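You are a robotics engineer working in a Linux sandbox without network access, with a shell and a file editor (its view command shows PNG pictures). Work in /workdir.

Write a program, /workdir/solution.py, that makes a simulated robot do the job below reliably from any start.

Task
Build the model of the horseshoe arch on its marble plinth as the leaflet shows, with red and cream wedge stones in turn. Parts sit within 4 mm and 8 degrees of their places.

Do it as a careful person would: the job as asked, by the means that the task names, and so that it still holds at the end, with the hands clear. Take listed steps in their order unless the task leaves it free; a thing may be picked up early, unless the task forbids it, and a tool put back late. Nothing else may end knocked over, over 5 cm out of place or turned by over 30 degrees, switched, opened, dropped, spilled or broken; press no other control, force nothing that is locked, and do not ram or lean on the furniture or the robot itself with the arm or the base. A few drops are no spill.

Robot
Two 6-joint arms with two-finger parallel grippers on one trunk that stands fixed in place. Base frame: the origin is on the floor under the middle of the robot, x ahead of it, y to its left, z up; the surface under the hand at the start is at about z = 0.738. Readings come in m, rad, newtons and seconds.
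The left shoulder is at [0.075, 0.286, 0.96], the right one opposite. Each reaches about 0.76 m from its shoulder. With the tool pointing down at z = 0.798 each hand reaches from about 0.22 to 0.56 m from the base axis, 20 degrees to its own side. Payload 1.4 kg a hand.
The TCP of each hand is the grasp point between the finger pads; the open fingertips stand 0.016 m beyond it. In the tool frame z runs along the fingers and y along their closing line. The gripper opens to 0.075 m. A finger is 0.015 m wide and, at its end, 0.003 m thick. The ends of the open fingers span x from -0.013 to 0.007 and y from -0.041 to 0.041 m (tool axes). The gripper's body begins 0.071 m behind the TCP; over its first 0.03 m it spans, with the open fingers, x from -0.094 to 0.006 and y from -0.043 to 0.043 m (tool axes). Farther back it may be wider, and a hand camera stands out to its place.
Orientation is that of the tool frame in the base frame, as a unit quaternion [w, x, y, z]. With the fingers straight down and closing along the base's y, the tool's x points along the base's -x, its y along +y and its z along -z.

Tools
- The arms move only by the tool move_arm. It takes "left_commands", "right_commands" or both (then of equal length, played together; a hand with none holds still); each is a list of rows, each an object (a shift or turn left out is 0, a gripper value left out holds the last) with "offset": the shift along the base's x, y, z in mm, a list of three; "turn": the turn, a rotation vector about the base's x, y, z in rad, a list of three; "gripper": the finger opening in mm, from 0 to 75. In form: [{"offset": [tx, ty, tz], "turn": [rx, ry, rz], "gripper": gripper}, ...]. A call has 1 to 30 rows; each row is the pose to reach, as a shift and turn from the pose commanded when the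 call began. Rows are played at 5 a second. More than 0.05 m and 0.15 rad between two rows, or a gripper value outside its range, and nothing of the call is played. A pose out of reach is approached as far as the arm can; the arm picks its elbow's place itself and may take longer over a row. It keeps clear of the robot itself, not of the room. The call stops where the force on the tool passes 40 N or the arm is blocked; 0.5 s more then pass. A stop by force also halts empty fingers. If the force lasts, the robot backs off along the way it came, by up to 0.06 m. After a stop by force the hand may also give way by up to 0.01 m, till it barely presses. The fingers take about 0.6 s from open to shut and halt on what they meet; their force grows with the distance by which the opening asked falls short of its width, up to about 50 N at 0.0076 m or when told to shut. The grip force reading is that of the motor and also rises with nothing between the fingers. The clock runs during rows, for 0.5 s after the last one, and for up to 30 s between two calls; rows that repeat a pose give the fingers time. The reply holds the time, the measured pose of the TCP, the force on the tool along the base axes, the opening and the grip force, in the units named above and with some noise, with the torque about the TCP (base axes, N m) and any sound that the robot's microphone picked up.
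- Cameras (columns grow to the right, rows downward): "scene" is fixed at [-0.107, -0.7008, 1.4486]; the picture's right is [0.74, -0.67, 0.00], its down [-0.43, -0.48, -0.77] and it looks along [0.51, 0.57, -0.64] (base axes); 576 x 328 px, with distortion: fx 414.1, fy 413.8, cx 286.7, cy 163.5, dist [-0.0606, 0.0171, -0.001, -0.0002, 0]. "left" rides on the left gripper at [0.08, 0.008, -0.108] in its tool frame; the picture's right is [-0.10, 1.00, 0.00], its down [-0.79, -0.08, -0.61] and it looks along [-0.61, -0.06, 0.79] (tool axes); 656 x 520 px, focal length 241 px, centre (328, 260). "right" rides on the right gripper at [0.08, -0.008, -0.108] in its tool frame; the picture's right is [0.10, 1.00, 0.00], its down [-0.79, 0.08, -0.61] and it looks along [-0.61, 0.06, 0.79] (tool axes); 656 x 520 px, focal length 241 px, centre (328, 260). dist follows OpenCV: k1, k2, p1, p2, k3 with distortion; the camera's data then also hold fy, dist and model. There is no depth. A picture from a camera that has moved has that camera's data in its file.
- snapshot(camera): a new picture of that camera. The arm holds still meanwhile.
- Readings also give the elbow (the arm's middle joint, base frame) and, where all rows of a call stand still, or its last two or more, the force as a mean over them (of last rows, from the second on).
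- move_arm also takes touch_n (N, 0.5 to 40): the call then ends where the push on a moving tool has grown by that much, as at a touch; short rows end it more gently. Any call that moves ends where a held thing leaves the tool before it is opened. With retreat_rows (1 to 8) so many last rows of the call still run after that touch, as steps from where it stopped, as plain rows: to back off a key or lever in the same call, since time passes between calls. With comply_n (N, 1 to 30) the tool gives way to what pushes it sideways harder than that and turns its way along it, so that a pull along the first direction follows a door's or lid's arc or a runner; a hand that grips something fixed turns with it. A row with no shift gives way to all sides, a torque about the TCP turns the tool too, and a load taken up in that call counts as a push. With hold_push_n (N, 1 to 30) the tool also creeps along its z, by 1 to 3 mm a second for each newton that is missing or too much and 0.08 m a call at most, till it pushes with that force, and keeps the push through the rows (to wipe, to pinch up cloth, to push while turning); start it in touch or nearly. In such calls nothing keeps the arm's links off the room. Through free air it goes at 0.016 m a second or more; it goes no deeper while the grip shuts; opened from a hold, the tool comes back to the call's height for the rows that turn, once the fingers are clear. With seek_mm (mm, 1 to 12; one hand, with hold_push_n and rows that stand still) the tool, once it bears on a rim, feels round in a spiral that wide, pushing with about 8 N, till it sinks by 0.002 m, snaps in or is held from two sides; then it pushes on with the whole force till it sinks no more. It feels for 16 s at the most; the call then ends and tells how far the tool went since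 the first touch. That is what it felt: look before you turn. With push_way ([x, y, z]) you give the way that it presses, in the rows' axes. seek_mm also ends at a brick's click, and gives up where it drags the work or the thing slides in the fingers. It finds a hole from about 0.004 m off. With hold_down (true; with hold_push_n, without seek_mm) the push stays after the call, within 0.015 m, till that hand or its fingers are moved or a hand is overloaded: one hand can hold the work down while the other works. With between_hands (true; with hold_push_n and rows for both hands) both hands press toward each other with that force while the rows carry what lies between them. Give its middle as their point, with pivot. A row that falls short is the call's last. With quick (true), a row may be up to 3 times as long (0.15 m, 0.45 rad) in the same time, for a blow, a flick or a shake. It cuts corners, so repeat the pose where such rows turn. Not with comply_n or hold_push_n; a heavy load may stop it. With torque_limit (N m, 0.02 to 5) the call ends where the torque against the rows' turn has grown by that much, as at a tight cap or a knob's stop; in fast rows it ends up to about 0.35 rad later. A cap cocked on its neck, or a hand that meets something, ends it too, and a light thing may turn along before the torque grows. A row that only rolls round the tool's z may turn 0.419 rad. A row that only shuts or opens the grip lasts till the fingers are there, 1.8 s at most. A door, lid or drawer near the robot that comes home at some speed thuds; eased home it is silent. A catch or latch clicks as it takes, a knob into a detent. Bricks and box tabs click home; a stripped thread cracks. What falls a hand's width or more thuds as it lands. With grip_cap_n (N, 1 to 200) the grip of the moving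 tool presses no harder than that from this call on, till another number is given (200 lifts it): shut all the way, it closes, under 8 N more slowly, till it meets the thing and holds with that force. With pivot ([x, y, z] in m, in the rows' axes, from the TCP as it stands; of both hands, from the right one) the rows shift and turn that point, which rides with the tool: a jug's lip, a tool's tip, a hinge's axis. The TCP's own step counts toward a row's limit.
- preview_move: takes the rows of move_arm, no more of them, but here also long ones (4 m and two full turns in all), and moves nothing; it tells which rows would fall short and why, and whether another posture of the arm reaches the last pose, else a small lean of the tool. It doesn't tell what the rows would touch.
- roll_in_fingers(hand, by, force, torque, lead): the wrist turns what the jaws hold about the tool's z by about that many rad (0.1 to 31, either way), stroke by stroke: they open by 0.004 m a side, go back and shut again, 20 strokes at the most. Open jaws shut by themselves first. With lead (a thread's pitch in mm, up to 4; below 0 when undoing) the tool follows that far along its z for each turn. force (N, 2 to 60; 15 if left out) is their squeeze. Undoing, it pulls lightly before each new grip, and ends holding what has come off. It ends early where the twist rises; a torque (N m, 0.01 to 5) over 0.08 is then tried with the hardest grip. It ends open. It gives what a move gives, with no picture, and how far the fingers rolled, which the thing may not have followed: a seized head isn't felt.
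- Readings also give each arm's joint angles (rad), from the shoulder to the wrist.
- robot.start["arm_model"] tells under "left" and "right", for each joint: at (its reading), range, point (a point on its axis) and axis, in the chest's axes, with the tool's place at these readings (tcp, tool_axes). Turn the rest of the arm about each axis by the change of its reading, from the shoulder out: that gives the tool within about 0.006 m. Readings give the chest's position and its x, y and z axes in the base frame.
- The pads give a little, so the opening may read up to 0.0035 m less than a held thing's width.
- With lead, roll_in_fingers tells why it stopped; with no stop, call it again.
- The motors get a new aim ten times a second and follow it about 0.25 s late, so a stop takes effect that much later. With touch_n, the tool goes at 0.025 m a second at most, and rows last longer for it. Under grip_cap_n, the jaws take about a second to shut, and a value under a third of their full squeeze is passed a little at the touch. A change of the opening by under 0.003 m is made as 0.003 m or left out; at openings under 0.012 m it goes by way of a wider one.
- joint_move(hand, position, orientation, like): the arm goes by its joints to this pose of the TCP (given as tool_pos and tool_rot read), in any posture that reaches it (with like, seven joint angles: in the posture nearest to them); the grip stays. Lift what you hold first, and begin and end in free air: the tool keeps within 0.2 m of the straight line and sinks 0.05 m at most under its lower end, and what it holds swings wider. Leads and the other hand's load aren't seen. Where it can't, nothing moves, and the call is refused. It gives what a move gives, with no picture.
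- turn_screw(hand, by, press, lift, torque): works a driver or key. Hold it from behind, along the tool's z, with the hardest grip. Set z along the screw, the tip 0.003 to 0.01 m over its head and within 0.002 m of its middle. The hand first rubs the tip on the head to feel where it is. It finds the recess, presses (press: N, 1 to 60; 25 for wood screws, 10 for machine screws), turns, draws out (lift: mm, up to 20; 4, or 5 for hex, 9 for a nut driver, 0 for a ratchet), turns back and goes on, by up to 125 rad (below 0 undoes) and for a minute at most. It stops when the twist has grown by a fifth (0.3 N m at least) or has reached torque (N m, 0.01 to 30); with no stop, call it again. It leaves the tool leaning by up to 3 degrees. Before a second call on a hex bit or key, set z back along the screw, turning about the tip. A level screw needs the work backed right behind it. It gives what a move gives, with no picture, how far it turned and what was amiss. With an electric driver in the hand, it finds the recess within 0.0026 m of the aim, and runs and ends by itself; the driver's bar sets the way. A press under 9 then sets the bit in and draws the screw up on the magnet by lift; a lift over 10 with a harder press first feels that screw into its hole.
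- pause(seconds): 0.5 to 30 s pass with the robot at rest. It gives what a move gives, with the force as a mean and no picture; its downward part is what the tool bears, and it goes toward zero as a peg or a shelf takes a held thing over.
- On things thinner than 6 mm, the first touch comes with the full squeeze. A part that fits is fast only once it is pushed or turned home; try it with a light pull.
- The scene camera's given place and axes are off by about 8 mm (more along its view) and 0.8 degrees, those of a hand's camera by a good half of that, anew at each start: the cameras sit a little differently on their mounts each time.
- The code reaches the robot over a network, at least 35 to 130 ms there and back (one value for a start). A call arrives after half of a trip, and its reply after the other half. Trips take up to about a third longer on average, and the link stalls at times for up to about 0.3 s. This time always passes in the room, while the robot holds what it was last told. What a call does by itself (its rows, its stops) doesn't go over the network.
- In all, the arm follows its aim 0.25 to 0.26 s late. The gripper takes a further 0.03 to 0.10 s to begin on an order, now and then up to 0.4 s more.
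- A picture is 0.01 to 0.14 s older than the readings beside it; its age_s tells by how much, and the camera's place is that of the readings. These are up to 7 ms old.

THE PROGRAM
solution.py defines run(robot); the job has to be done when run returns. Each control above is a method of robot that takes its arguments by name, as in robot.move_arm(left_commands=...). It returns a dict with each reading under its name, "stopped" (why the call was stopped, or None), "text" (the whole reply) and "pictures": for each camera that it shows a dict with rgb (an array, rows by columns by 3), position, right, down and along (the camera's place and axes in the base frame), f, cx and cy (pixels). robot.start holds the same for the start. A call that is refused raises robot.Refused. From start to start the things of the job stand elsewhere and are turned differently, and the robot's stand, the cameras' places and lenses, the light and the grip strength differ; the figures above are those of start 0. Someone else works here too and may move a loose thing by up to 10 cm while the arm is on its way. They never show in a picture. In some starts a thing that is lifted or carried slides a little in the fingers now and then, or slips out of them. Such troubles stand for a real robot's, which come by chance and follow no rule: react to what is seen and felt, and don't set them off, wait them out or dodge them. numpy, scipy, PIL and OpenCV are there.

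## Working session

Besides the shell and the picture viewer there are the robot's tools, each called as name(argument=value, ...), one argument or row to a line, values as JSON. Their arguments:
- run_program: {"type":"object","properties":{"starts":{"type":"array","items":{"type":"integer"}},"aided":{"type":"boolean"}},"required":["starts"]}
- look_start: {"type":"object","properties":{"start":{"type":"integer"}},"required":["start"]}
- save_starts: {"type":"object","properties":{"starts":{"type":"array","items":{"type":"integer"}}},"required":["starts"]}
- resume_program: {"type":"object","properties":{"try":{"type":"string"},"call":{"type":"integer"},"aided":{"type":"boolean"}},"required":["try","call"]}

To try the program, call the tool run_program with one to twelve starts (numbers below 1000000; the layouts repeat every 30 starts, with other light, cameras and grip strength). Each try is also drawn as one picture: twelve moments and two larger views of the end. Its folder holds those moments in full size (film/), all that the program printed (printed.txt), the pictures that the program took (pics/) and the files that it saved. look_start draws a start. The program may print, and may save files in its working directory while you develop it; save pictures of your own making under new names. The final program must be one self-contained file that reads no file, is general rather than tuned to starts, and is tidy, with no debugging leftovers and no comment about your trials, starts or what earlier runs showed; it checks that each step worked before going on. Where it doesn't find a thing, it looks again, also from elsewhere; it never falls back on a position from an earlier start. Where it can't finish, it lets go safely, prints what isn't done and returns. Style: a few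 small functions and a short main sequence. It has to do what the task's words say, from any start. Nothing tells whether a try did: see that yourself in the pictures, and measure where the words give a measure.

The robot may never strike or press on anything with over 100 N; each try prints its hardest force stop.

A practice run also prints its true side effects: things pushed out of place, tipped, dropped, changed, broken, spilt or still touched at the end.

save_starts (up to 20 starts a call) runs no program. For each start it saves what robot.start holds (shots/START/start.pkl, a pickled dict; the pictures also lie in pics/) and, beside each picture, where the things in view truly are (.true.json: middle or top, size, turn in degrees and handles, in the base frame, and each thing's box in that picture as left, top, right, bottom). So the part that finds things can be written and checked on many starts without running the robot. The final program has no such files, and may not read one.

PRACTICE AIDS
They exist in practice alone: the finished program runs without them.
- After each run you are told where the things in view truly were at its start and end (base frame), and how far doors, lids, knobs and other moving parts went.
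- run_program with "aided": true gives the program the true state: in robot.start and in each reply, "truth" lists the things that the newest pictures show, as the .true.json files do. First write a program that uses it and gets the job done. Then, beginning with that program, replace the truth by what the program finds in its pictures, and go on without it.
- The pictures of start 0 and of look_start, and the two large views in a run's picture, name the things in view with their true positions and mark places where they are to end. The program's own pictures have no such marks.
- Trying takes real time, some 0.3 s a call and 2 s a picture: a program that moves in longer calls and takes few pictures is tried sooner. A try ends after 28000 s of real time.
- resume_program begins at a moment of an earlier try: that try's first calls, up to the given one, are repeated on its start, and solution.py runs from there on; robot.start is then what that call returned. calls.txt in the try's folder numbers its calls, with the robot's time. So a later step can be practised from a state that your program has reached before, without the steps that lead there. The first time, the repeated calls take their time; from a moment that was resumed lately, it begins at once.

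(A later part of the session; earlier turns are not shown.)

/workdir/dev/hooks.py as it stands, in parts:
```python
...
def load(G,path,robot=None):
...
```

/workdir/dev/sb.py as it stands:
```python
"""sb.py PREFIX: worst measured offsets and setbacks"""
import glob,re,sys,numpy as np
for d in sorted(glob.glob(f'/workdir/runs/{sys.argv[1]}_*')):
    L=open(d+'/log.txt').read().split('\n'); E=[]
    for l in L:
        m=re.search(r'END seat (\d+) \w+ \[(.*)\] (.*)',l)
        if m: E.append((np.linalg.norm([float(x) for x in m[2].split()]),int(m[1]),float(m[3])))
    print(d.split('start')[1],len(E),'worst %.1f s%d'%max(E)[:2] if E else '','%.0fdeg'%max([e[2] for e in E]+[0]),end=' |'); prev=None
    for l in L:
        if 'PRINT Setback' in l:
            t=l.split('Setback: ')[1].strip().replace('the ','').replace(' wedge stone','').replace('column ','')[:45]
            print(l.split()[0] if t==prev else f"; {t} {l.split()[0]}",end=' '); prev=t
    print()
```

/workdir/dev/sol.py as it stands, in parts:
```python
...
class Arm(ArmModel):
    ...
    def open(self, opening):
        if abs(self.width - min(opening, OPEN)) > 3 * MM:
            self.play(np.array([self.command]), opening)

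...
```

```bash
cd /workdir/dev; export OMP_NUM_THREADS=1; python sb.py 082 | cut -c1-260; cat > t48.py <<'E'
import glob,json,numpy as np,os
ran={}
for r in glob.glob('/workdir/runs/*_start*'): ran.setdefault(int(r.split('start')[-1]),[]).append(r.split('/')[-1][:3])
rows=[]
for d in glob.glob('/workdir/shots/*'):
    n=int(d.split('/')[-1]); T={}
    for f in glob.glob(d+'/pics/*.true.json'):
        for t in json.load(open(f))['things']: T[t['name'],tuple(t['centre'])]=t
    pl=[t for t in T.values() if 'plinth' in t['name']]
    if not pl: continue
    r=sorted(((min(np.hypot(t['centre'][0]-.06,t['centre'][1]-s*.3) for s in (1,-1)),t['name'].split()[-1][:3]) for t in T.values() if t is not pl[0] and 'leaf' not in t['name']),reverse=True)
    near=min(t['centre'][0] for t in T.values())
    rows.append((r[0][0],n,pl[0]['centre'][:2],(pl[0]['yaw']%180)-90,r[:2],near))
print(len(rows),'far>0.67',sum(r[0]>.67 for r in rows),'>0.72',sum(r[0]>.72 for r in rows),'>0.75',sum(r[0]>.75 for r in rows))
for r in sorted(rows,reverse=True)[:26]: print(r[1],r[1]%30,r[2],int(r[3]),' '.join('%s%.2f'%(b,a) for a,b in r[4]),*sorted(ran.get(r[1],[]))[-2:])
print('odd',[(r[1],r[2],int(r[3])) for r in rows if (abs(r[2][1])>.14 or abs(r[3])>33 or r[2][0]<.41) and r[1] not in ran])
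E
python t48.py
```

```text
348 18 worst 2.0 s12 1deg |; capital is not where it was 181 ; red is not on its seat 338 ; red is not where it was 405 531 
349 18 worst 1.6 s10 1deg |; foot is not where it was 55 
350 18 worst 2.0 s13 1deg |; foot is not where it was 58 ; tympanum panel slid in fingers 278 ; red slipped out of fingers 432 
351 18 worst 1.4 s9 1deg |
352 18 worst 1.5 s13 3deg |
353 18 worst 2.1 s9 1deg |; red slid in fingers 428 
354 18 worst 1.8 s9 1deg |; capital slid in fingers 196 
355 18 worst 2.0 s17 1deg |
356 18 worst 1.6 s9 1deg |; foot is not where it was 21 ; capital slipped out of fingers 150 ; cream slipped out of fingers 376 396 ; cream is not where it was 525 527 
357 18 worst 1.6 s16 1deg |; capital is not where it was 143 
358 18 worst 2.3 s10 2deg |
359 18 worst 1.8 s9 1deg |; capital is not where it was 152 
190 far>0.67 41 >0.72 5 >0.75 3
28 28 [0.633, -0.024] -7 cap0.85 foo0.83
2056 16 [0.455, -0.382] -44 sha0.83 foo0.71
2066 26 [0.656, 0.126] 1 pan0.78 sha0.76 071
65 5 [0.584, -0.007] 5 cap0.73 foo0.72 075 076
21 21 [0.519, -0.347] -11 blo0.72 cap0.68 074
2098 28 [0.483, -0.019] -7 cap0.71 foo0.68
2068 28 [0.483, -0.019] -7 cap0.71 foo0.68
2038 28 [0.483, -0.019] -7 cap0.71 foo0.68
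2008 28 [0.483, -0.019] -7 cap0.71 foo0.68 071
88 28 [0.483, -0.019] -7 cap0.71 foo0.68 023
58 28 [0.483, -0.019] -7 cap0.71 foo0.68
2054 14 [0.499, -0.003] -40 blo0.70 pan0.69
2084 14 [0.499, -0.003] -40 blo0.70 pan0.69
74 14 [0.499, -0.003] -40 blo0.70 pan0.69 021 023
2023 13 [0.616, -0.019] 5 cap0.70 blo0.70 074
2080 10 [0.537, 0.043] -8 foo0.69 sha0.61
2050 10 [0.537, 0.043] -8 foo0.69 sha0.61
2020 10 [0.537, 0.043] -8 foo0.69 sha0.61
70 10 [0.537, 0.043] -8 foo0.69 sha0.61 018 019
40 10 [0.537, 0.043] -8 foo0.69 sha0.61
10 10 [0.537, 0.043] -8 foo0.69 sha0.61
2076 6 [0.479, -0.019] -10 blo0.69 sha0.62
2046 6 [0.479, -0.019] -10 blo0.69 sha0.62
2016 6 [0.479, -0.019] -10 blo0.69 sha0.62
66 6 [0.479, -0.019] -10 blo0.69 sha0.62 018 019
36 6 [0.479, -0.019] -10 blo0.69 sha0.62 010
odd [(2054, [0.499, -0.003], -40), (2, [0.524, 0.047], -35), (14, [0.429, -0.009], -40), (2072, [0.524, 0.047], -35), (2024, [0.429, -0.009], -40), (2012, [0.524, 0.047], -35), (2084, [0.499, -0.003], -40), (2042, [0.524, 0.047], -35), (2056, [0.455, -0.382], -44)]
```

run_program(
  starts=[2066,21,2023,2054,2049,2056,28,2],
)

```text
start 2066: the program ran to its end; ended at 1252 s after 576 calls; force stops 0; side effects: none; picture: runs/083_start2066/film.png
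truly, at the start (base frame, m): marble plinth middle [0.656, 0.126, 0.829], turned -89.0 degrees; column foot middle [0.474, 0.225, 0.757], turned -109.0 degrees; column shaft middle [0.792, 0.508, 0.784], turned -144.0 degrees; column capital middle [0.625, 0.403, 0.762], turned 176.0 degrees; springer block middle [0.751, 0.287, 0.767], turned 167.0 degrees; column foot middle [0.769, -0.215, 0.757], turned 58.0 degrees; column shaft middle [0.539, 0.002, 0.784], turned -104.0 degrees; column capital middle [0.542, -0.166, 0.762], turned 86.0 degrees; springer block middle [0.633, -0.318, 0.767], turned -13.0 degrees; tympanum panel middle [0.83, 0.393, 0.794], turned 109.0 degrees; red wedge stone middle [0.472, 0.303, 0.762], turned -71.0 degrees; cream wedge stone middle [0.601, -0.053, 0.762], turned -86.0 degrees; red wedge stone middle [0.69, 0.396, 0.762], turned -88.0 degrees; cream wedge stone middle [0.617, -0.211, 0.762], turned -69.0 degrees; red wedge stone middle [0.483, 0.059, 0.762], turned -105.0 degrees; cream wedge stone middle [0.539, 0.342, 0.762], turned -72.0 degrees
truly, at the end (base frame, m): marble plinth middle [0.482, 0.131, 0.829], turned -88.0 degrees; column foot middle [0.484, 0.059, 0.779], turned -101.0 degrees; column shaft middle [0.48, 0.204, 0.822], turned 155.0 degrees; column capital middle [0.48, 0.203, 0.869], turned 150.0 degrees; springer block middle [0.48, 0.199, 0.899], turned 92.0 degrees; column foot middle [0.48, 0.204, 0.779], turned 106.0 degrees; column shaft middle [0.484, 0.059, 0.822], turned -93.0 degrees; column capital middle [0.484, 0.059, 0.869], turned 117.0 degrees; springer block middle [0.484, 0.064, 0.899], turned -88.0 degrees; tympanum panel middle [0.83, 0.393, 0.794], turned 109.0 degrees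; red wedge stone middle [0.472, 0.303, 0.762], turned -71.0 degrees; cream wedge stone middle [0.601, -0.053, 0.762], turned -86.0 degrees; red wedge stone middle [0.524, 0.406, 0.762], turned -89.0 degrees; cream wedge stone middle [0.692, -0.369, 0.762], turned -60.0 degrees; red wedge stone middle [0.593, -0.13, 0.762], turned -149.0 degrees; cream wedge stone middle [0.539, 0.342, 0.762], turned -72.0 degrees
2 setbacks; calls 576 pics 165 cpu 215 MB 412 real 1400; Not in place: tympanum panel, red wedge stone, red wedge stone, cream wedge stone, cream wedge stone, red wedge stone, red wedge stone, cream wedge stone, cream wedge stone, red wedge stone

start 21: the program ran to its end; ended at 1534 s after 684 calls; force stops 0; side effects: none; picture: runs/083_start21/film.png
truly, at the start (base frame, m): marble plinth middle [0.519, -0.347, 0.83], turned -101.0 degrees; column foot middle [0.439, -0.02, 0.758], turned -69.0 degrees; column shaft middle [0.549, 0.046, 0.785], turned -64.0 degrees; column capital middle [0.451, -0.12, 0.762], turned -64.0 degrees; springer block middle [0.735, -0.039, 0.768], turned -145.0 degrees; column foot middle [0.392, -0.702, 0.758], turned -61.0 degrees; column shaft middle [0.613, -0.366, 0.785], turned -122.0 degrees; column capital middle [0.655, -0.639, 0.762], turned -171.0 degrees; springer block middle [0.497, -0.593, 0.768], turned 59.0 degrees; tympanum panel middle [0.555, -0.015, 0.794], turned 173.0 degrees; red wedge stone middle [0.362, -0.152, 0.763], turned -100.0 degrees; cream wedge stone middle [0.44, -0.543, 0.763], turned -104.0 degrees; red wedge stone middle [0.605, -0.081, 0.763], turned -89.0 degrees; cream wedge stone middle [0.479, -0.701, 0.763], turned -124.0 degrees; red wedge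 stone middle [0.362, -0.402, 0.763], turned -94.0 degrees; cream wedge stone middle [0.423, -0.198, 0.763], turned -126.0 degrees
truly, at the end (base frame, m): marble plinth middle [0.496, -0.349, 0.83], turned -119.0 degrees; column foot middle [0.46, -0.412, 0.78], turned 81.0 degrees; column shaft middle [0.53, -0.286, 0.823], turned -64.0 degrees; column capital middle [0.461, -0.412, 0.87], turned -96.0 degrees; springer block middle [0.463, -0.408, 0.9], turned -118.0 degrees; column foot middle [0.531, -0.286, 0.78], turned -134.0 degrees; column shaft middle [0.46, -0.412, 0.823], turned -126.0 degrees; column capital middle [0.53, -0.286, 0.87], turned -124.0 degrees; springer block middle [0.528, -0.289, 0.9], turned 61.0 degrees; tympanum panel middle [0.496, -0.348, 0.935], turned -119.0 degrees; red wedge stone middle [0.46, -0.413, 0.931], turned 61.0 degrees; cream wedge stone middle [0.508, -0.326, 0.987], turned 61.0 degrees; red wedge stone middle [0.472, -0.39, 0.974], turned -119.0 degrees; cream wedge stone middle [0.483, -0.37, 0.987], turned 61.0 degrees; red wedge stone middle [0.518, -0.307, 0.974], turned 61.0 degrees; cream wedge stone middle [0.464, -0.404, 0.955], turned 61.0 degrees
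3 setbacks; calls 684 pics 235 cpu 310 MB 275 real 1914; The arch is built.

start 2023: the program ran to its end; ended at 1656 s after 775 calls; force stops 0; side effects: none; picture: runs/083_start2023/film.png
truly, at the start (base frame, m): marble plinth middle [0.616, -0.019, 0.829], turned -85.0 degrees; column foot middle [0.736, 0.162, 0.757], turned -142.0 degrees; column shaft middle [0.644, 0.174, 0.784], turned 10.0 degrees; column capital middle [0.675, 0.354, 0.761], turned 172.0 degrees; springer block middle [0.749, 0.401, 0.767], turned 144.0 degrees; column foot middle [0.648, -0.205, 0.757], turned 20.0 degrees; column shaft middle [0.515, -0.365, 0.784], turned 126.0 degrees; column capital middle [0.749, -0.197, 0.761], turned 33.0 degrees; springer block middle [0.645, -0.397, 0.767], turned 109.0 degrees; tympanum panel middle [0.467, 0.362, 0.793], turned -146.0 degrees; red wedge stone middle [0.479, 0.176, 0.762], turned -60.0 degrees; cream wedge stone middle [0.597, -0.272, 0.762], turned -103.0 degrees; red wedge stone middle [0.686, 0.268, 0.762], turned -56.0 degrees; cream wedge stone middle [0.57, -0.196, 0.762], turned -59.0 degrees; red wedge stone middle [0.503, -0.103, 0.762], turned -57.0 degrees; cream wedge stone middle [0.589, 0.195, 0.762], turned -78.0 degrees
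truly, at the end (base frame, m): marble plinth middle [0.498, -0.033, 0.829], turned -84.0 degrees; column foot middle [0.49, 0.038, 0.779], turned -166.0 degrees; column shaft middle [0.491, 0.039, 0.822], turned 15.0 degrees; column capital middle [0.49, 0.038, 0.869], turned 131.0 degrees; springer block middle [0.491, 0.034, 0.899], turned 97.0 degrees; column foot middle [0.504, -0.105, 0.779], turned 37.0 degrees; column shaft middle [0.504, -0.105, 0.822], turned 154.0 degrees; column capital middle [0.504, -0.105, 0.869], turned 24.0 degrees; springer block middle [0.504, -0.101, 0.899], turned -86.0 degrees; tympanum panel middle [0.498, -0.033, 0.933], turned 96.0 degrees; red wedge stone middle [0.492, 0.04, 0.93], turned -84.0 degrees; cream wedge stone middle [0.506, -0.099, 0.953], turned 96.0 degrees; red wedge stone middle [0.503, -0.082, 0.972], turned 96.0 degrees; cream wedge stone middle [0.495, -0.008, 0.986], turned 96.0 degrees; red wedge stone middle [0.494, 0.014, 0.973], turned 96.0 degrees; cream wedge stone middle [0.501, -0.059, 0.985], turned 96.0 degrees
2 setbacks; calls 775 pics 255 cpu 257 MB 301 real 1864; The arch is built.

start 2054: the program ran to its end; ended at 1592 s after 694 calls; force stops 0; side effects: none; picture: runs/083_start2054/film.png
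truly, at the start (base frame, m): marble plinth middle [0.499, -0.003, 0.828], turned -130.0 degrees; column foot middle [0.657, 0.335, 0.756], turned -80.0 degrees; column shaft middle [0.59, 0.241, 0.783], turned -42.0 degrees; column capital middle [0.658, 0.03, 0.76], turned -142.0 degrees; springer block middle [0.76, 0.38, 0.766], turned -39.0 degrees; column foot middle [0.564, -0.102, 0.756], turned 109.0 degrees; column shaft middle [0.427, 0.054, 0.783], turned 73.0 degrees; column capital middle [0.303, -0.263, 0.76], turned 77.0 degrees; springer block middle [0.389, -0.33, 0.766], turned 117.0 degrees; tympanum panel middle [0.75, 0.219, 0.792], turned -20.0 degrees; red wedge stone middle [0.485, 0.239, 0.76], turned -106.0 degrees; cream wedge stone middle [0.287, 0.007, 0.76], turned -124.0 degrees; red wedge stone middle [0.7, 0.116, 0.76], turned -127.0 degrees; cream wedge stone middle [0.341, -0.112, 0.76], turned -111.0 degrees; red wedge stone middle [0.391, 0.007, 0.76], turned -126.0 degrees; cream wedge stone middle [0.526, 0.162, 0.76], turned -132.0 degrees
truly, at the end (base frame, m): marble plinth middle [0.467, 0.02, 0.828], turned -146.0 degrees; column foot middle [0.526, 0.06, 0.778], turned -95.0 degrees; column shaft middle [0.527, 0.06, 0.821], turned -74.0 degrees; column capital middle [0.526, 0.06, 0.868], turned -121.0 degrees; springer block middle [0.522, 0.058, 0.898], turned 33.0 degrees; column foot middle [0.407, -0.021, 0.778], turned -101.0 degrees; column shaft middle [0.407, -0.021, 0.821], turned 56.0 degrees; column capital middle [0.407, -0.021, 0.868], turned -178.0 degrees; springer block middle [0.411, -0.018, 0.898], turned -146.0 degrees; tympanum panel middle [0.466, 0.02, 0.932], turned 34.0 degrees; red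 wedge stone middle [0.505, 0.047, 0.972], turned -146.0 degrees; cream wedge stone middle [0.413, -0.015, 0.952], turned -146.0 degrees; red wedge stone middle [0.467, 0.02, 0.989], turned -146.0 degrees; cream wedge stone middle [0.445, 0.006, 0.985], turned 34.0 degrees; red wedge stone middle [0.405, -0.021, 0.928], turned -146.0 degrees; cream wedge stone middle [0.487, 0.035, 0.985], turned -146.0 degrees
6 setbacks; calls 694 pics 233 cpu 347 MB 344 real 1919; The arch is built.

start 2049: the program ran to its end; ended at 2304 s after 998 calls; force stops 0; side effects: none; picture: runs/083_start2049/film.png
truly, at the start (base frame, m): marble plinth middle [0.711, 0.023, 0.829], turned -94.0 degrees; column foot middle [0.739, 0.408, 0.757], turned -171.0 degrees; column shaft middle [0.658, 0.274, 0.784], turned 12.0 degrees; column capital middle [0.729, 0.274, 0.761], turned -117.0 degrees; springer block middle [0.581, 0.127, 0.767], turned 172.0 degrees; column foot middle [0.583, -0.331, 0.757], turned -49.0 degrees; column shaft middle [0.715, -0.416, 0.784], turned 92.0 degrees; column capital middle [0.59, -0.25, 0.761], turned 106.0 degrees; springer block middle [0.694, -0.322, 0.767], turned 146.0 degrees; tympanum panel middle [0.494, 0.439, 0.794], turned -82.0 degrees; red wedge stone middle [0.501, 0.186, 0.762], turned -93.0 degrees; cream wedge stone middle [0.58, -0.03, 0.762], turned -56.0 degrees; red wedge stone middle [0.673, 0.346, 0.762], turned -102.0 degrees; cream wedge stone middle [0.63, -0.16, 0.762], turned -89.0 degrees; red wedge stone middle [0.512, 0.003, 0.762], turned -76.0 degrees; cream wedge stone middle [0.566, 0.224, 0.762], turned -58.0 degrees
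truly, at the end (base frame, m): marble plinth middle [0.541, 0.035, 0.829], turned -93.0 degrees; column foot middle [0.545, 0.108, 0.779], turned 163.0 degrees; column shaft middle [0.544, 0.107, 0.822], turned 5.0 degrees; column capital middle [0.545, 0.108, 0.869], turned -130.0 degrees; springer block middle [0.545, 0.103, 0.899], turned 86.0 degrees; column foot middle [0.537, -0.036, 0.779], turned -25.0 degrees; column shaft middle [0.537, -0.037, 0.822], turned 120.0 degrees; column capital middle [0.537, -0.037, 0.869], turned 132.0 degrees; springer block middle [0.537, -0.033, 0.899], turned -93.0 degrees; tympanum panel middle [0.542, 0.035, 0.934], turned 87.0 degrees; red wedge stone middle [0.546, 0.11, 0.93], turned -93.0 degrees; cream wedge stone middle [0.54, 0.01, 0.987], turned -93.0 degrees; red wedge stone middle [0.544, 0.083, 0.973], turned 87.0 degrees; cream wedge stone middle [0.543, 0.061, 0.986], turned 87.0 degrees; red wedge stone middle [0.537, -0.04, 0.93], turned -94.0 degrees; cream wedge stone middle [0.538, -0.03, 0.954], turned 87.0 degrees
4 setbacks; calls 998 pics 318 cpu 504 MB 386 real 2517; Not in place: red wedge stone

start 2056: the program ran to its end; ended at 534 s after 205 calls; force stops 0; side effects: none; picture: runs/083_start2056/film.png
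truly, at the start (base frame, m): marble plinth middle [0.455, -0.382, 0.829], turned -134.0 degrees; column foot middle [0.763, -0.215, 0.757], turned -172.0 degrees; column shaft middle [0.878, -0.172, 0.784], turned -84.0 degrees; column capital middle [0.599, -0.422, 0.762], turned -71.0 degrees; springer block middle [0.681, -0.134, 0.767], turned 128.0 degrees; column foot middle [0.462, -0.548, 0.757], turned 82.0 degrees; column shaft middle [0.153, -0.471, 0.784], turned 76.0 degrees; column capital middle [0.105, -0.621, 0.762], turned -144.0 degrees; springer block middle [0.412, -0.733, 0.767], turned 175.0 degrees; tympanum panel middle [0.586, -0.101, 0.794], turned 30.0 degrees; red wedge stone middle [0.465, -0.194, 0.762], turned -109.0 degrees; cream wedge stone middle [0.276, -0.509, 0.762], turned -145.0 degrees; red wedge stone middle [0.729, -0.29, 0.762], turned -106.0 degrees; cream wedge stone middle [0.183, -0.54, 0.762], turned -144.0 degrees; red wedge stone middle [0.336, -0.341, 0.762], turned -128.0 degrees; cream wedge stone middle [0.626, -0.24, 0.762], turned -154.0 degrees
truly, at the end (base frame, m): marble plinth middle [0.455, -0.382, 0.829], turned -134.0 degrees; column foot middle [0.506, -0.331, 0.779], turned -94.0 degrees; column shaft middle [0.878, -0.172, 0.784], turned -84.0 degrees; column capital middle [0.599, -0.422, 0.762], turned -71.0 degrees; springer block middle [0.681, -0.134, 0.767], turned 128.0 degrees; column foot middle [0.405, -0.434, 0.779], turned 95.0 degrees; column shaft middle [0.405, -0.433, 0.822], turned -35.0 degrees; column capital middle [0.105, -0.621, 0.762], turned -144.0 degrees; springer block middle [0.412, -0.733, 0.767], turned 175.0 degrees; tympanum panel middle [0.586, -0.101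, 0.794], turned 30.0 degrees; red wedge stone middle [0.465, -0.194, 0.762], turned -109.0 degrees; cream wedge stone middle [0.276, -0.509, 0.762], turned -145.0 degrees; red wedge stone middle [0.24, -0.591, 0.762], turned -118.0 degrees; cream wedge stone middle [0.183, -0.54, 0.762], turned -144.0 degrees; red wedge stone middle [0.336, -0.341, 0.762], turned -128.0 degrees; cream wedge stone middle [0.277, -0.661, 0.762], turned 121.0 degrees
1 setbacks; calls 205 pics 68 cpu 160 MB 378 real 689; Not in place: column shaft, column capital, column capital, springer block, springer block, tympanum panel, red wedge stone, red wedge stone, cream wedge stone, cream wedge stone, red wedge stone, red wedge stone, cream wedge stone, cream wedge stone, red wedge stone

start 28: the program ran to its end; ended at 935 s after 358 calls; force stops 0; side effects: none; picture: runs/083_start28/film.png
truly, at the start (base frame, m): marble plinth middle [0.633, -0.024, 0.829], turned -97.0 degrees; column foot middle [0.886, 0.283, 0.757], turned 162.0 degrees; column shaft middle [0.78, 0.012, 0.784], turned 77.0 degrees; column capital middle [0.709, 0.177, 0.761], turned 122.0 degrees; springer block middle [0.512, 0.259, 0.767], turned -29.0 degrees; column foot middle [0.762, -0.052, 0.757], turned 66.0 degrees; column shaft middle [0.647, -0.269, 0.784], turned -17.0 degrees; column capital middle [0.911, -0.382, 0.761], turned -22.0 degrees; springer block middle [0.78, -0.286, 0.767], turned -93.0 degrees; tympanum panel middle [0.633, 0.371, 0.793], turned -104.0 degrees; red wedge stone middle [0.485, 0.188, 0.762], turned -94.0 degrees; cream wedge stone middle [0.571, -0.196, 0.762], turned -102.0 degrees; red wedge stone middle [0.701, 0.269, 0.762],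 turned -64.0 degrees; cream wedge stone middle [0.623, -0.349, 0.762], turned -67.0 degrees; red wedge stone middle [0.534, -0.044, 0.762], turned -80.0 degrees; cream wedge stone middle [0.491, 0.121, 0.762], turned -60.0 degrees
truly, at the end (base frame, m): marble plinth middle [0.495, -0.005, 0.829], turned -98.0 degrees; column foot middle [0.886, 0.283, 0.757], turned 162.0 degrees; column shaft middle [0.78, 0.012, 0.784], turned 77.0 degrees; column capital middle [0.709, 0.177, 0.761], turned 122.0 degrees; springer block middle [0.512, 0.259, 0.767], turned -29.0 degrees; column foot middle [0.485, -0.077, 0.779], turned 70.0 degrees; column shaft middle [0.689, -0.411, 0.784], turned -39.0 degrees; column capital middle [0.911, -0.382, 0.761], turned -22.0 degrees; springer block middle [0.78, -0.286, 0.767], turned -93.0 degrees; tympanum panel middle [0.633, 0.371, 0.793], turned -104.0 degrees; red wedge stone middle [0.485, 0.188, 0.762], turned -94.0 degrees; cream wedge stone middle [0.571, -0.196, 0.762], turned -102.0 degrees; red wedge stone middle [0.701, 0.269, 0.762], turned -64.0 degrees; cream wedge stone middle [0.623, -0.349, 0.762], turned -67.0 degrees; red wedge stone middle [0.543, 0.168, 0.762], turned -2.0 degrees; cream wedge stone middle [0.605, 0.202, 0.762], turned -2.0 degrees
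3 setbacks; calls 358 pics 95 cpu 228 MB 761 real 1078; Not in place: column foot, column shaft, column shaft, column capital, column capital, springer block, springer block, tympanum panel, red wedge stone, red wedge stone, cream wedge stone, cream wedge stone, red wedge stone, red wedge stone, cream wedge stone, cream wedge stone, red wedge stone

start 2: the program ran to its end; ended at 1441 s after 651 calls; force stops 0; side effects: none; picture: runs/083_start2/film.png
truly, at the start (base frame, m): marble plinth middle [0.524, 0.047, 0.812], turned -125.0 degrees; column foot middle [0.528, 0.404, 0.74], turned 124.0 degrees; column shaft middle [0.435, 0.453, 0.767], turned -6.0 degrees; column capital middle [0.703, 0.401, 0.744], turned -175.0 degrees; springer block middle [0.488, 0.231, 0.75], turned -147.0 degrees; column foot middle [0.387, -0.338, 0.74], turned 179.0 degrees; column shaft middle [0.622, -0.165, 0.767], turned 109.0 degrees; column capital middle [0.636, -0.226, 0.744], turned 171.0 degrees; springer block middle [0.487, -0.139, 0.75], turned 59.0 degrees; tympanum panel middle [0.432, 0.538, 0.777], turned -159.0 degrees; red wedge stone middle [0.359, 0.217, 0.745], turned -110.0 degrees; cream wedge stone middle [0.396, -0.14, 0.745], turned -82.0 degrees; red wedge stone middle [0.629, 0.322, 0.745], turned -123.0 degrees; cream wedge stone middle [0.426, -0.248, 0.745], turned -110.0 degrees; red wedge stone middle [0.336, 0.019, 0.745], turned -74.0 degrees; cream wedge stone middle [0.455, 0.315, 0.745], turned -107.0 degrees
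truly, at the end (base frame, m): marble plinth middle [0.49, 0.065, 0.812], turned -142.0 degrees; column foot middle [0.547, 0.109, 0.762], turned -42.0 degrees; column shaft middle [0.433, 0.021, 0.805], turned -65.0 degrees; column capital middle [0.546, 0.11, 0.852], turned 147.0 degrees; springer block middle [0.436, 0.024, 0.882], turned -142.0 degrees; column foot middle [0.432, 0.02, 0.762], turned 84.0 degrees; column shaft middle [0.546, 0.109, 0.805], turned 120.0 degrees; column capital middle [0.433, 0.02, 0.852], turned -151.0 degrees; springer block middle [0.542, 0.107, 0.882], turned 38.0 degrees; tympanum panel middle [0.489, 0.066, 0.917], turned -142.0 degrees; red wedge stone middle [0.547, 0.11, 0.913], turned -142.0 degrees; cream wedge stone middle [0.509, 0.082, 0.969], turned 38.0 degrees; red wedge stone middle [0.452, 0.036, 0.956], turned -142.0 degrees; cream wedge stone middle [0.439, 0.026, 0.937], turned -142.0 degrees; red wedge stone middle [0.489, 0.065, 0.974], turned 38.0 degrees; cream wedge stone middle [0.539, 0.106, 0.937], turned -142.0 degrees
2 setbacks; calls 651 pics 219 cpu 271 MB 268 real 1718; The arch is built.
```

```bash
cd /workdir/dev; export OMP_NUM_THREADS=1; python sb.py 083; ls ../runs | tail -12; wc -l src/*.py
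```

```text
2 18 worst 1.7 s12 1deg |; tympanum panel slid in fingers 308 ; red slipped out of fingers 588 
2023 18 worst 2.3 s9 2deg |; hand does not get to its place 216 
2049 17 worst 2.1 s9 2deg |; springer block slipped out of fingers 473 515 ; red is not where it was 601 
2054 18 worst 1.5 s14 1deg |; springer block was not between fingers 295 ; springer block had to be shoved 319 ; red is not where it was 638 640 642 644 
2056 3 worst 0.7 s0 0deg |; foot had to be shoved 78 
2066 8 worst 1.0 s3 0deg |; foot had to be shoved 289 
21 18 worst 1.4 s11 1deg |; foot slipped out of fingers 85 ; tympanum panel slid in fingers 363 ; red slid in fingers 660 
28 1 worst 0.5 s0 0deg |; foot had to be shoved 285 ; springer block is not where it was 323 
082_start356
082_start357
082_start358
082_start359
083_start2
083_start2023
083_start2049
083_start2054
083_start2056
083_start2066
083_start21
083_start28
   166 src/10_geometry.py
   291 src/20_parts.py
   291 src/30_belief.py
   411 src/40_finding.py
   474 src/50_planning.py
   715 src/60_acting.py
  2348 total
```

```bash
cd /workdir/dev; cat lg.sh; wc -l ../runs/083_start2049/log.txt; cat ../runs/083_start2049/printed.txt | tail -20; tail -70 ../runs/083_start2049/log.txt | cut -c1-200
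```

```text
#!/bin/bash
# lg.sh RUN from to [width] [grep -v pattern]
awk -v a=$2 -v b=$3 '$1>=a && $1<=b {$2="";$3="";print}' /workdir/runs/$1/log.txt | grep -vE "${5:-== advance|-> True|plan_transfer|END seat}" | sed -E 's/ +/ /g; s/\[ /[/g; s/\. / /g; s/\.\]/]/g' | cut -c1-${4:-140}
908 ../runs/083_start2049/log.txt
4 setbacks; calls 998 pics 318 cpu 504 MB 386 real 2517; Not in place: red wedge stone
 967  2200  463   -> [[] []]
 967  2200  463  free red[ 654. -257.] 
 967  2200  463   make_room red[ 654. -257.] 
 967  2200  463    blockers [left right] red[ 654. -257.] 
 967  2200  463     -> []
 967  2200  463    -> False
 967  2200  463   set_aside red[ 654. -257.] 
 967  2200  463    plan_transfer [left right] [red[ 654. -257.]] [] 
 967  2200  464     -> [[St(red [ 654. -257.  751.]) St(red [ 582. -173.  751.])] [881]]
 967  2200  464    pick St(red [ 654. -257.  751.]) 881 right tilt 34 grip [0. 0. 4.] w30 cost 2.5 q [  0.  62.  62.  25.  74. -21.]
 969  2217  465     pic309 r off [ 1.2 -1.9  3. ] [ 5. -7. -8.] w43.6 n18 mar 0.75/0.3 red 0.89/1.0 foo 0.48/0.3  
 972  2224  465     pic310 r off [-0.5 -0.2 -2.5] [-2.  3. -2.] w43.6 n18 mar 0.67/0.3 red 0.85/1.0 foo 0.51/0.3  
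 975  2229  465     pic311 r off [-1.8  0.3 -6.8] [-3.  8.  1.] w29.6 n18 mar 0.76/0.3 red 0.89/0.7 sha 0.79/0.2  load [ 0.1 -0.   1.5 -1.7  5.8  1.7]
 975  2229  465    plan_transfer [left right] [red[ 653. -256.]] [] 
 975  2229  469     -> [[St(red [ 653. -256.  788.]) St(red [ 606. -197.  751.])] [1681]]
 975  2229  469    place St(red [ 606. -197.  751.]) 1681 right tilt 34 grip [3.8 0.  2.6] w30 cost 3.8 q [ 14.  56.  74.  24. 113.  43.]
 977  2236  469     pic312 r off [-0.1 -2.8 -4.1] [-1.  7. -0.] w29.6 n18 mar 0.63/0.1 red 0.89/0.7  load [ 0.2 -0.1  1.5 -2.4  3.4  0.5]
 982  2243  472     pic313 r off [-2.2 -0.2 -7.2] [-1. 11.  3.] w43.6 n18 mar 0.64/0.1 red 0.83/1.0  
 982  2243  472    -> True
 982  2243  472   -> True
 982  2243  472  == advance
 982  2243  472  plan_transfer [left right] [red[ 605. -196.]] [seat17] 
 982  2243  486   -> [[] []]
 982  2243  486  free red[ 605. -196.] 
 982  2243  486   make_room red[ 605. -196.] 
 982  2243  486    blockers [left right] red[ 605. -196.] 
 982  2243  486     -> []
 982  2243  486    -> False
 982  2243  486   set_aside red[ 605. -196.] 
 982  2243  486    plan_transfer [left right] [red[ 605. -196.]] [] 
 982  2243  487     -> [[St(red [ 605. -196.  751.]) St(red [ 618. -293.  751.])] [879]]
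 982  2243  487    pick St(red [ 605. -196.  751.]) 879 right tilt 46 grip [0. 0. 4.] w30 cost 2.5 q [ 17.  51.  88.   5. 122.  41.]
 984  2264  488     pic314 r off [ 2.8 -0.3  5.9] [12. -8. -3.] w43.6 n18 mar 0.78/0.1 red 0.86/1.0  
 987  2271  488     pic315 r off [-0.2  0.5  0.3] [3. 4. 2.] w43.6 n18 mar 0.60/0.1 red 0.77/1.0  
 990  2275  488     pic316 r off [-2.   0.4 -5.3] [-0.  5. -1.] w29.6 n18 mar 0.59/0.1 red 0.84/0.7  load [-0.3 -0.   0.1 -3.5 -3.6  1.9]
 990  2275  488    plan_transfer [left right] [red[ 603. -196.]] [] 
 990  2275  489     -> [[St(red [ 603. -196.  785.]) St(red [ 654. -245.  751.])] [1681]]
 990  2275  489    place St(red [ 654. -245.  751.]) 1681 right tilt 46 grip [-0.2  0.   3.8] w30 cost 3.4 q [ 10.  58.  75.   9. 117.  35.]
 992  2278  490     pic317 r off [0.  1.  3.1] [  2. -11.  -3.] w29.6 n18 red 0.85/0.7  load [-0.4 -0.1  0.1 -3.1 -3.3  1.9]
 997  2285  490     pic318 r off [-2.6 -0.9 -8.4] [-2. 13. -1.] w43.6 n18 red 0.83/1.0  
 997  2285  490    -> True
 997  2285  490   -> True
 997  2285  490  == advance
 997  2285  490  plan_transfer [left right] [red[ 653. -246.]] [seat17] 
 997  2285  503   -> [[] []]
 997  2285  503  free red[ 653. -246.] 
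 997  2285  503   make_room red[ 653. -246.] 
 997  2285  503    blockers [left right] red[ 653. -246.] 
 997  2285  503     -> []
 997  2285  503    -> False
 997  2285  503   -> False
 998  2304  504  PRINT The plinth stays 17 cm from where it stood; pushing it back would loosen the arch.
 998  2304  504  PRINT Not in place: red wedge stone
 998  2304  504  END seat 0 foot [-0.5 -0.6 -0.1] 0.2
 998  2304  504  END seat 1 foot [-0.4 -0.6 -0.4] 0.5
 998  2304  504  END seat 2 shaft [ 0.3 -0.6 -0.4] 0.1
 998  2304  504  END seat 3 shaft [-0.1 -1.2 -0.5] 0.3
 998  2304  504  END seat 4 capital [-0.1 -0.8 -0.4] 0.1
 998  2304  504  END seat 5 capital [-0.3 -0.8 -0.3] 0.4
 998  2304  504  END seat 6 springer [ 0.4 -0.6 -0.3] 0.6
 998  2304  504  END seat 7 springer [-0.3 -0.5 -0.1] 0.7
 998  2304  504  END seat 8 tympanum [ 0.5 -0.2  0.2] 0.4
 998  2304  504  END seat 9 red [ 1.7 -1.1  0.6] 1.5
 998  2304  504  END seat 10 red [-1.5 -1.2  0.6] 1.3
 998  2304  504  END seat 11 cream [ 1.3 -0.1 -0.1] 0.6
 998  2304  504  END seat 12 cream [ 0.  -0.7 -0.1] 0.2
 998  2304  504  END seat 13 red [ 0.9 -1.  -1. ] 0.2
 998  2304  504  END seat 14 red [ 0.1 -1.  -0.4] 1.8
 998  2304  504  END seat 15 cream [-0.7 -0.8  0. ] 1.0
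 998  2304  504  END seat 16 cream [-0.1 -0.8 -0.6] 0.4
```

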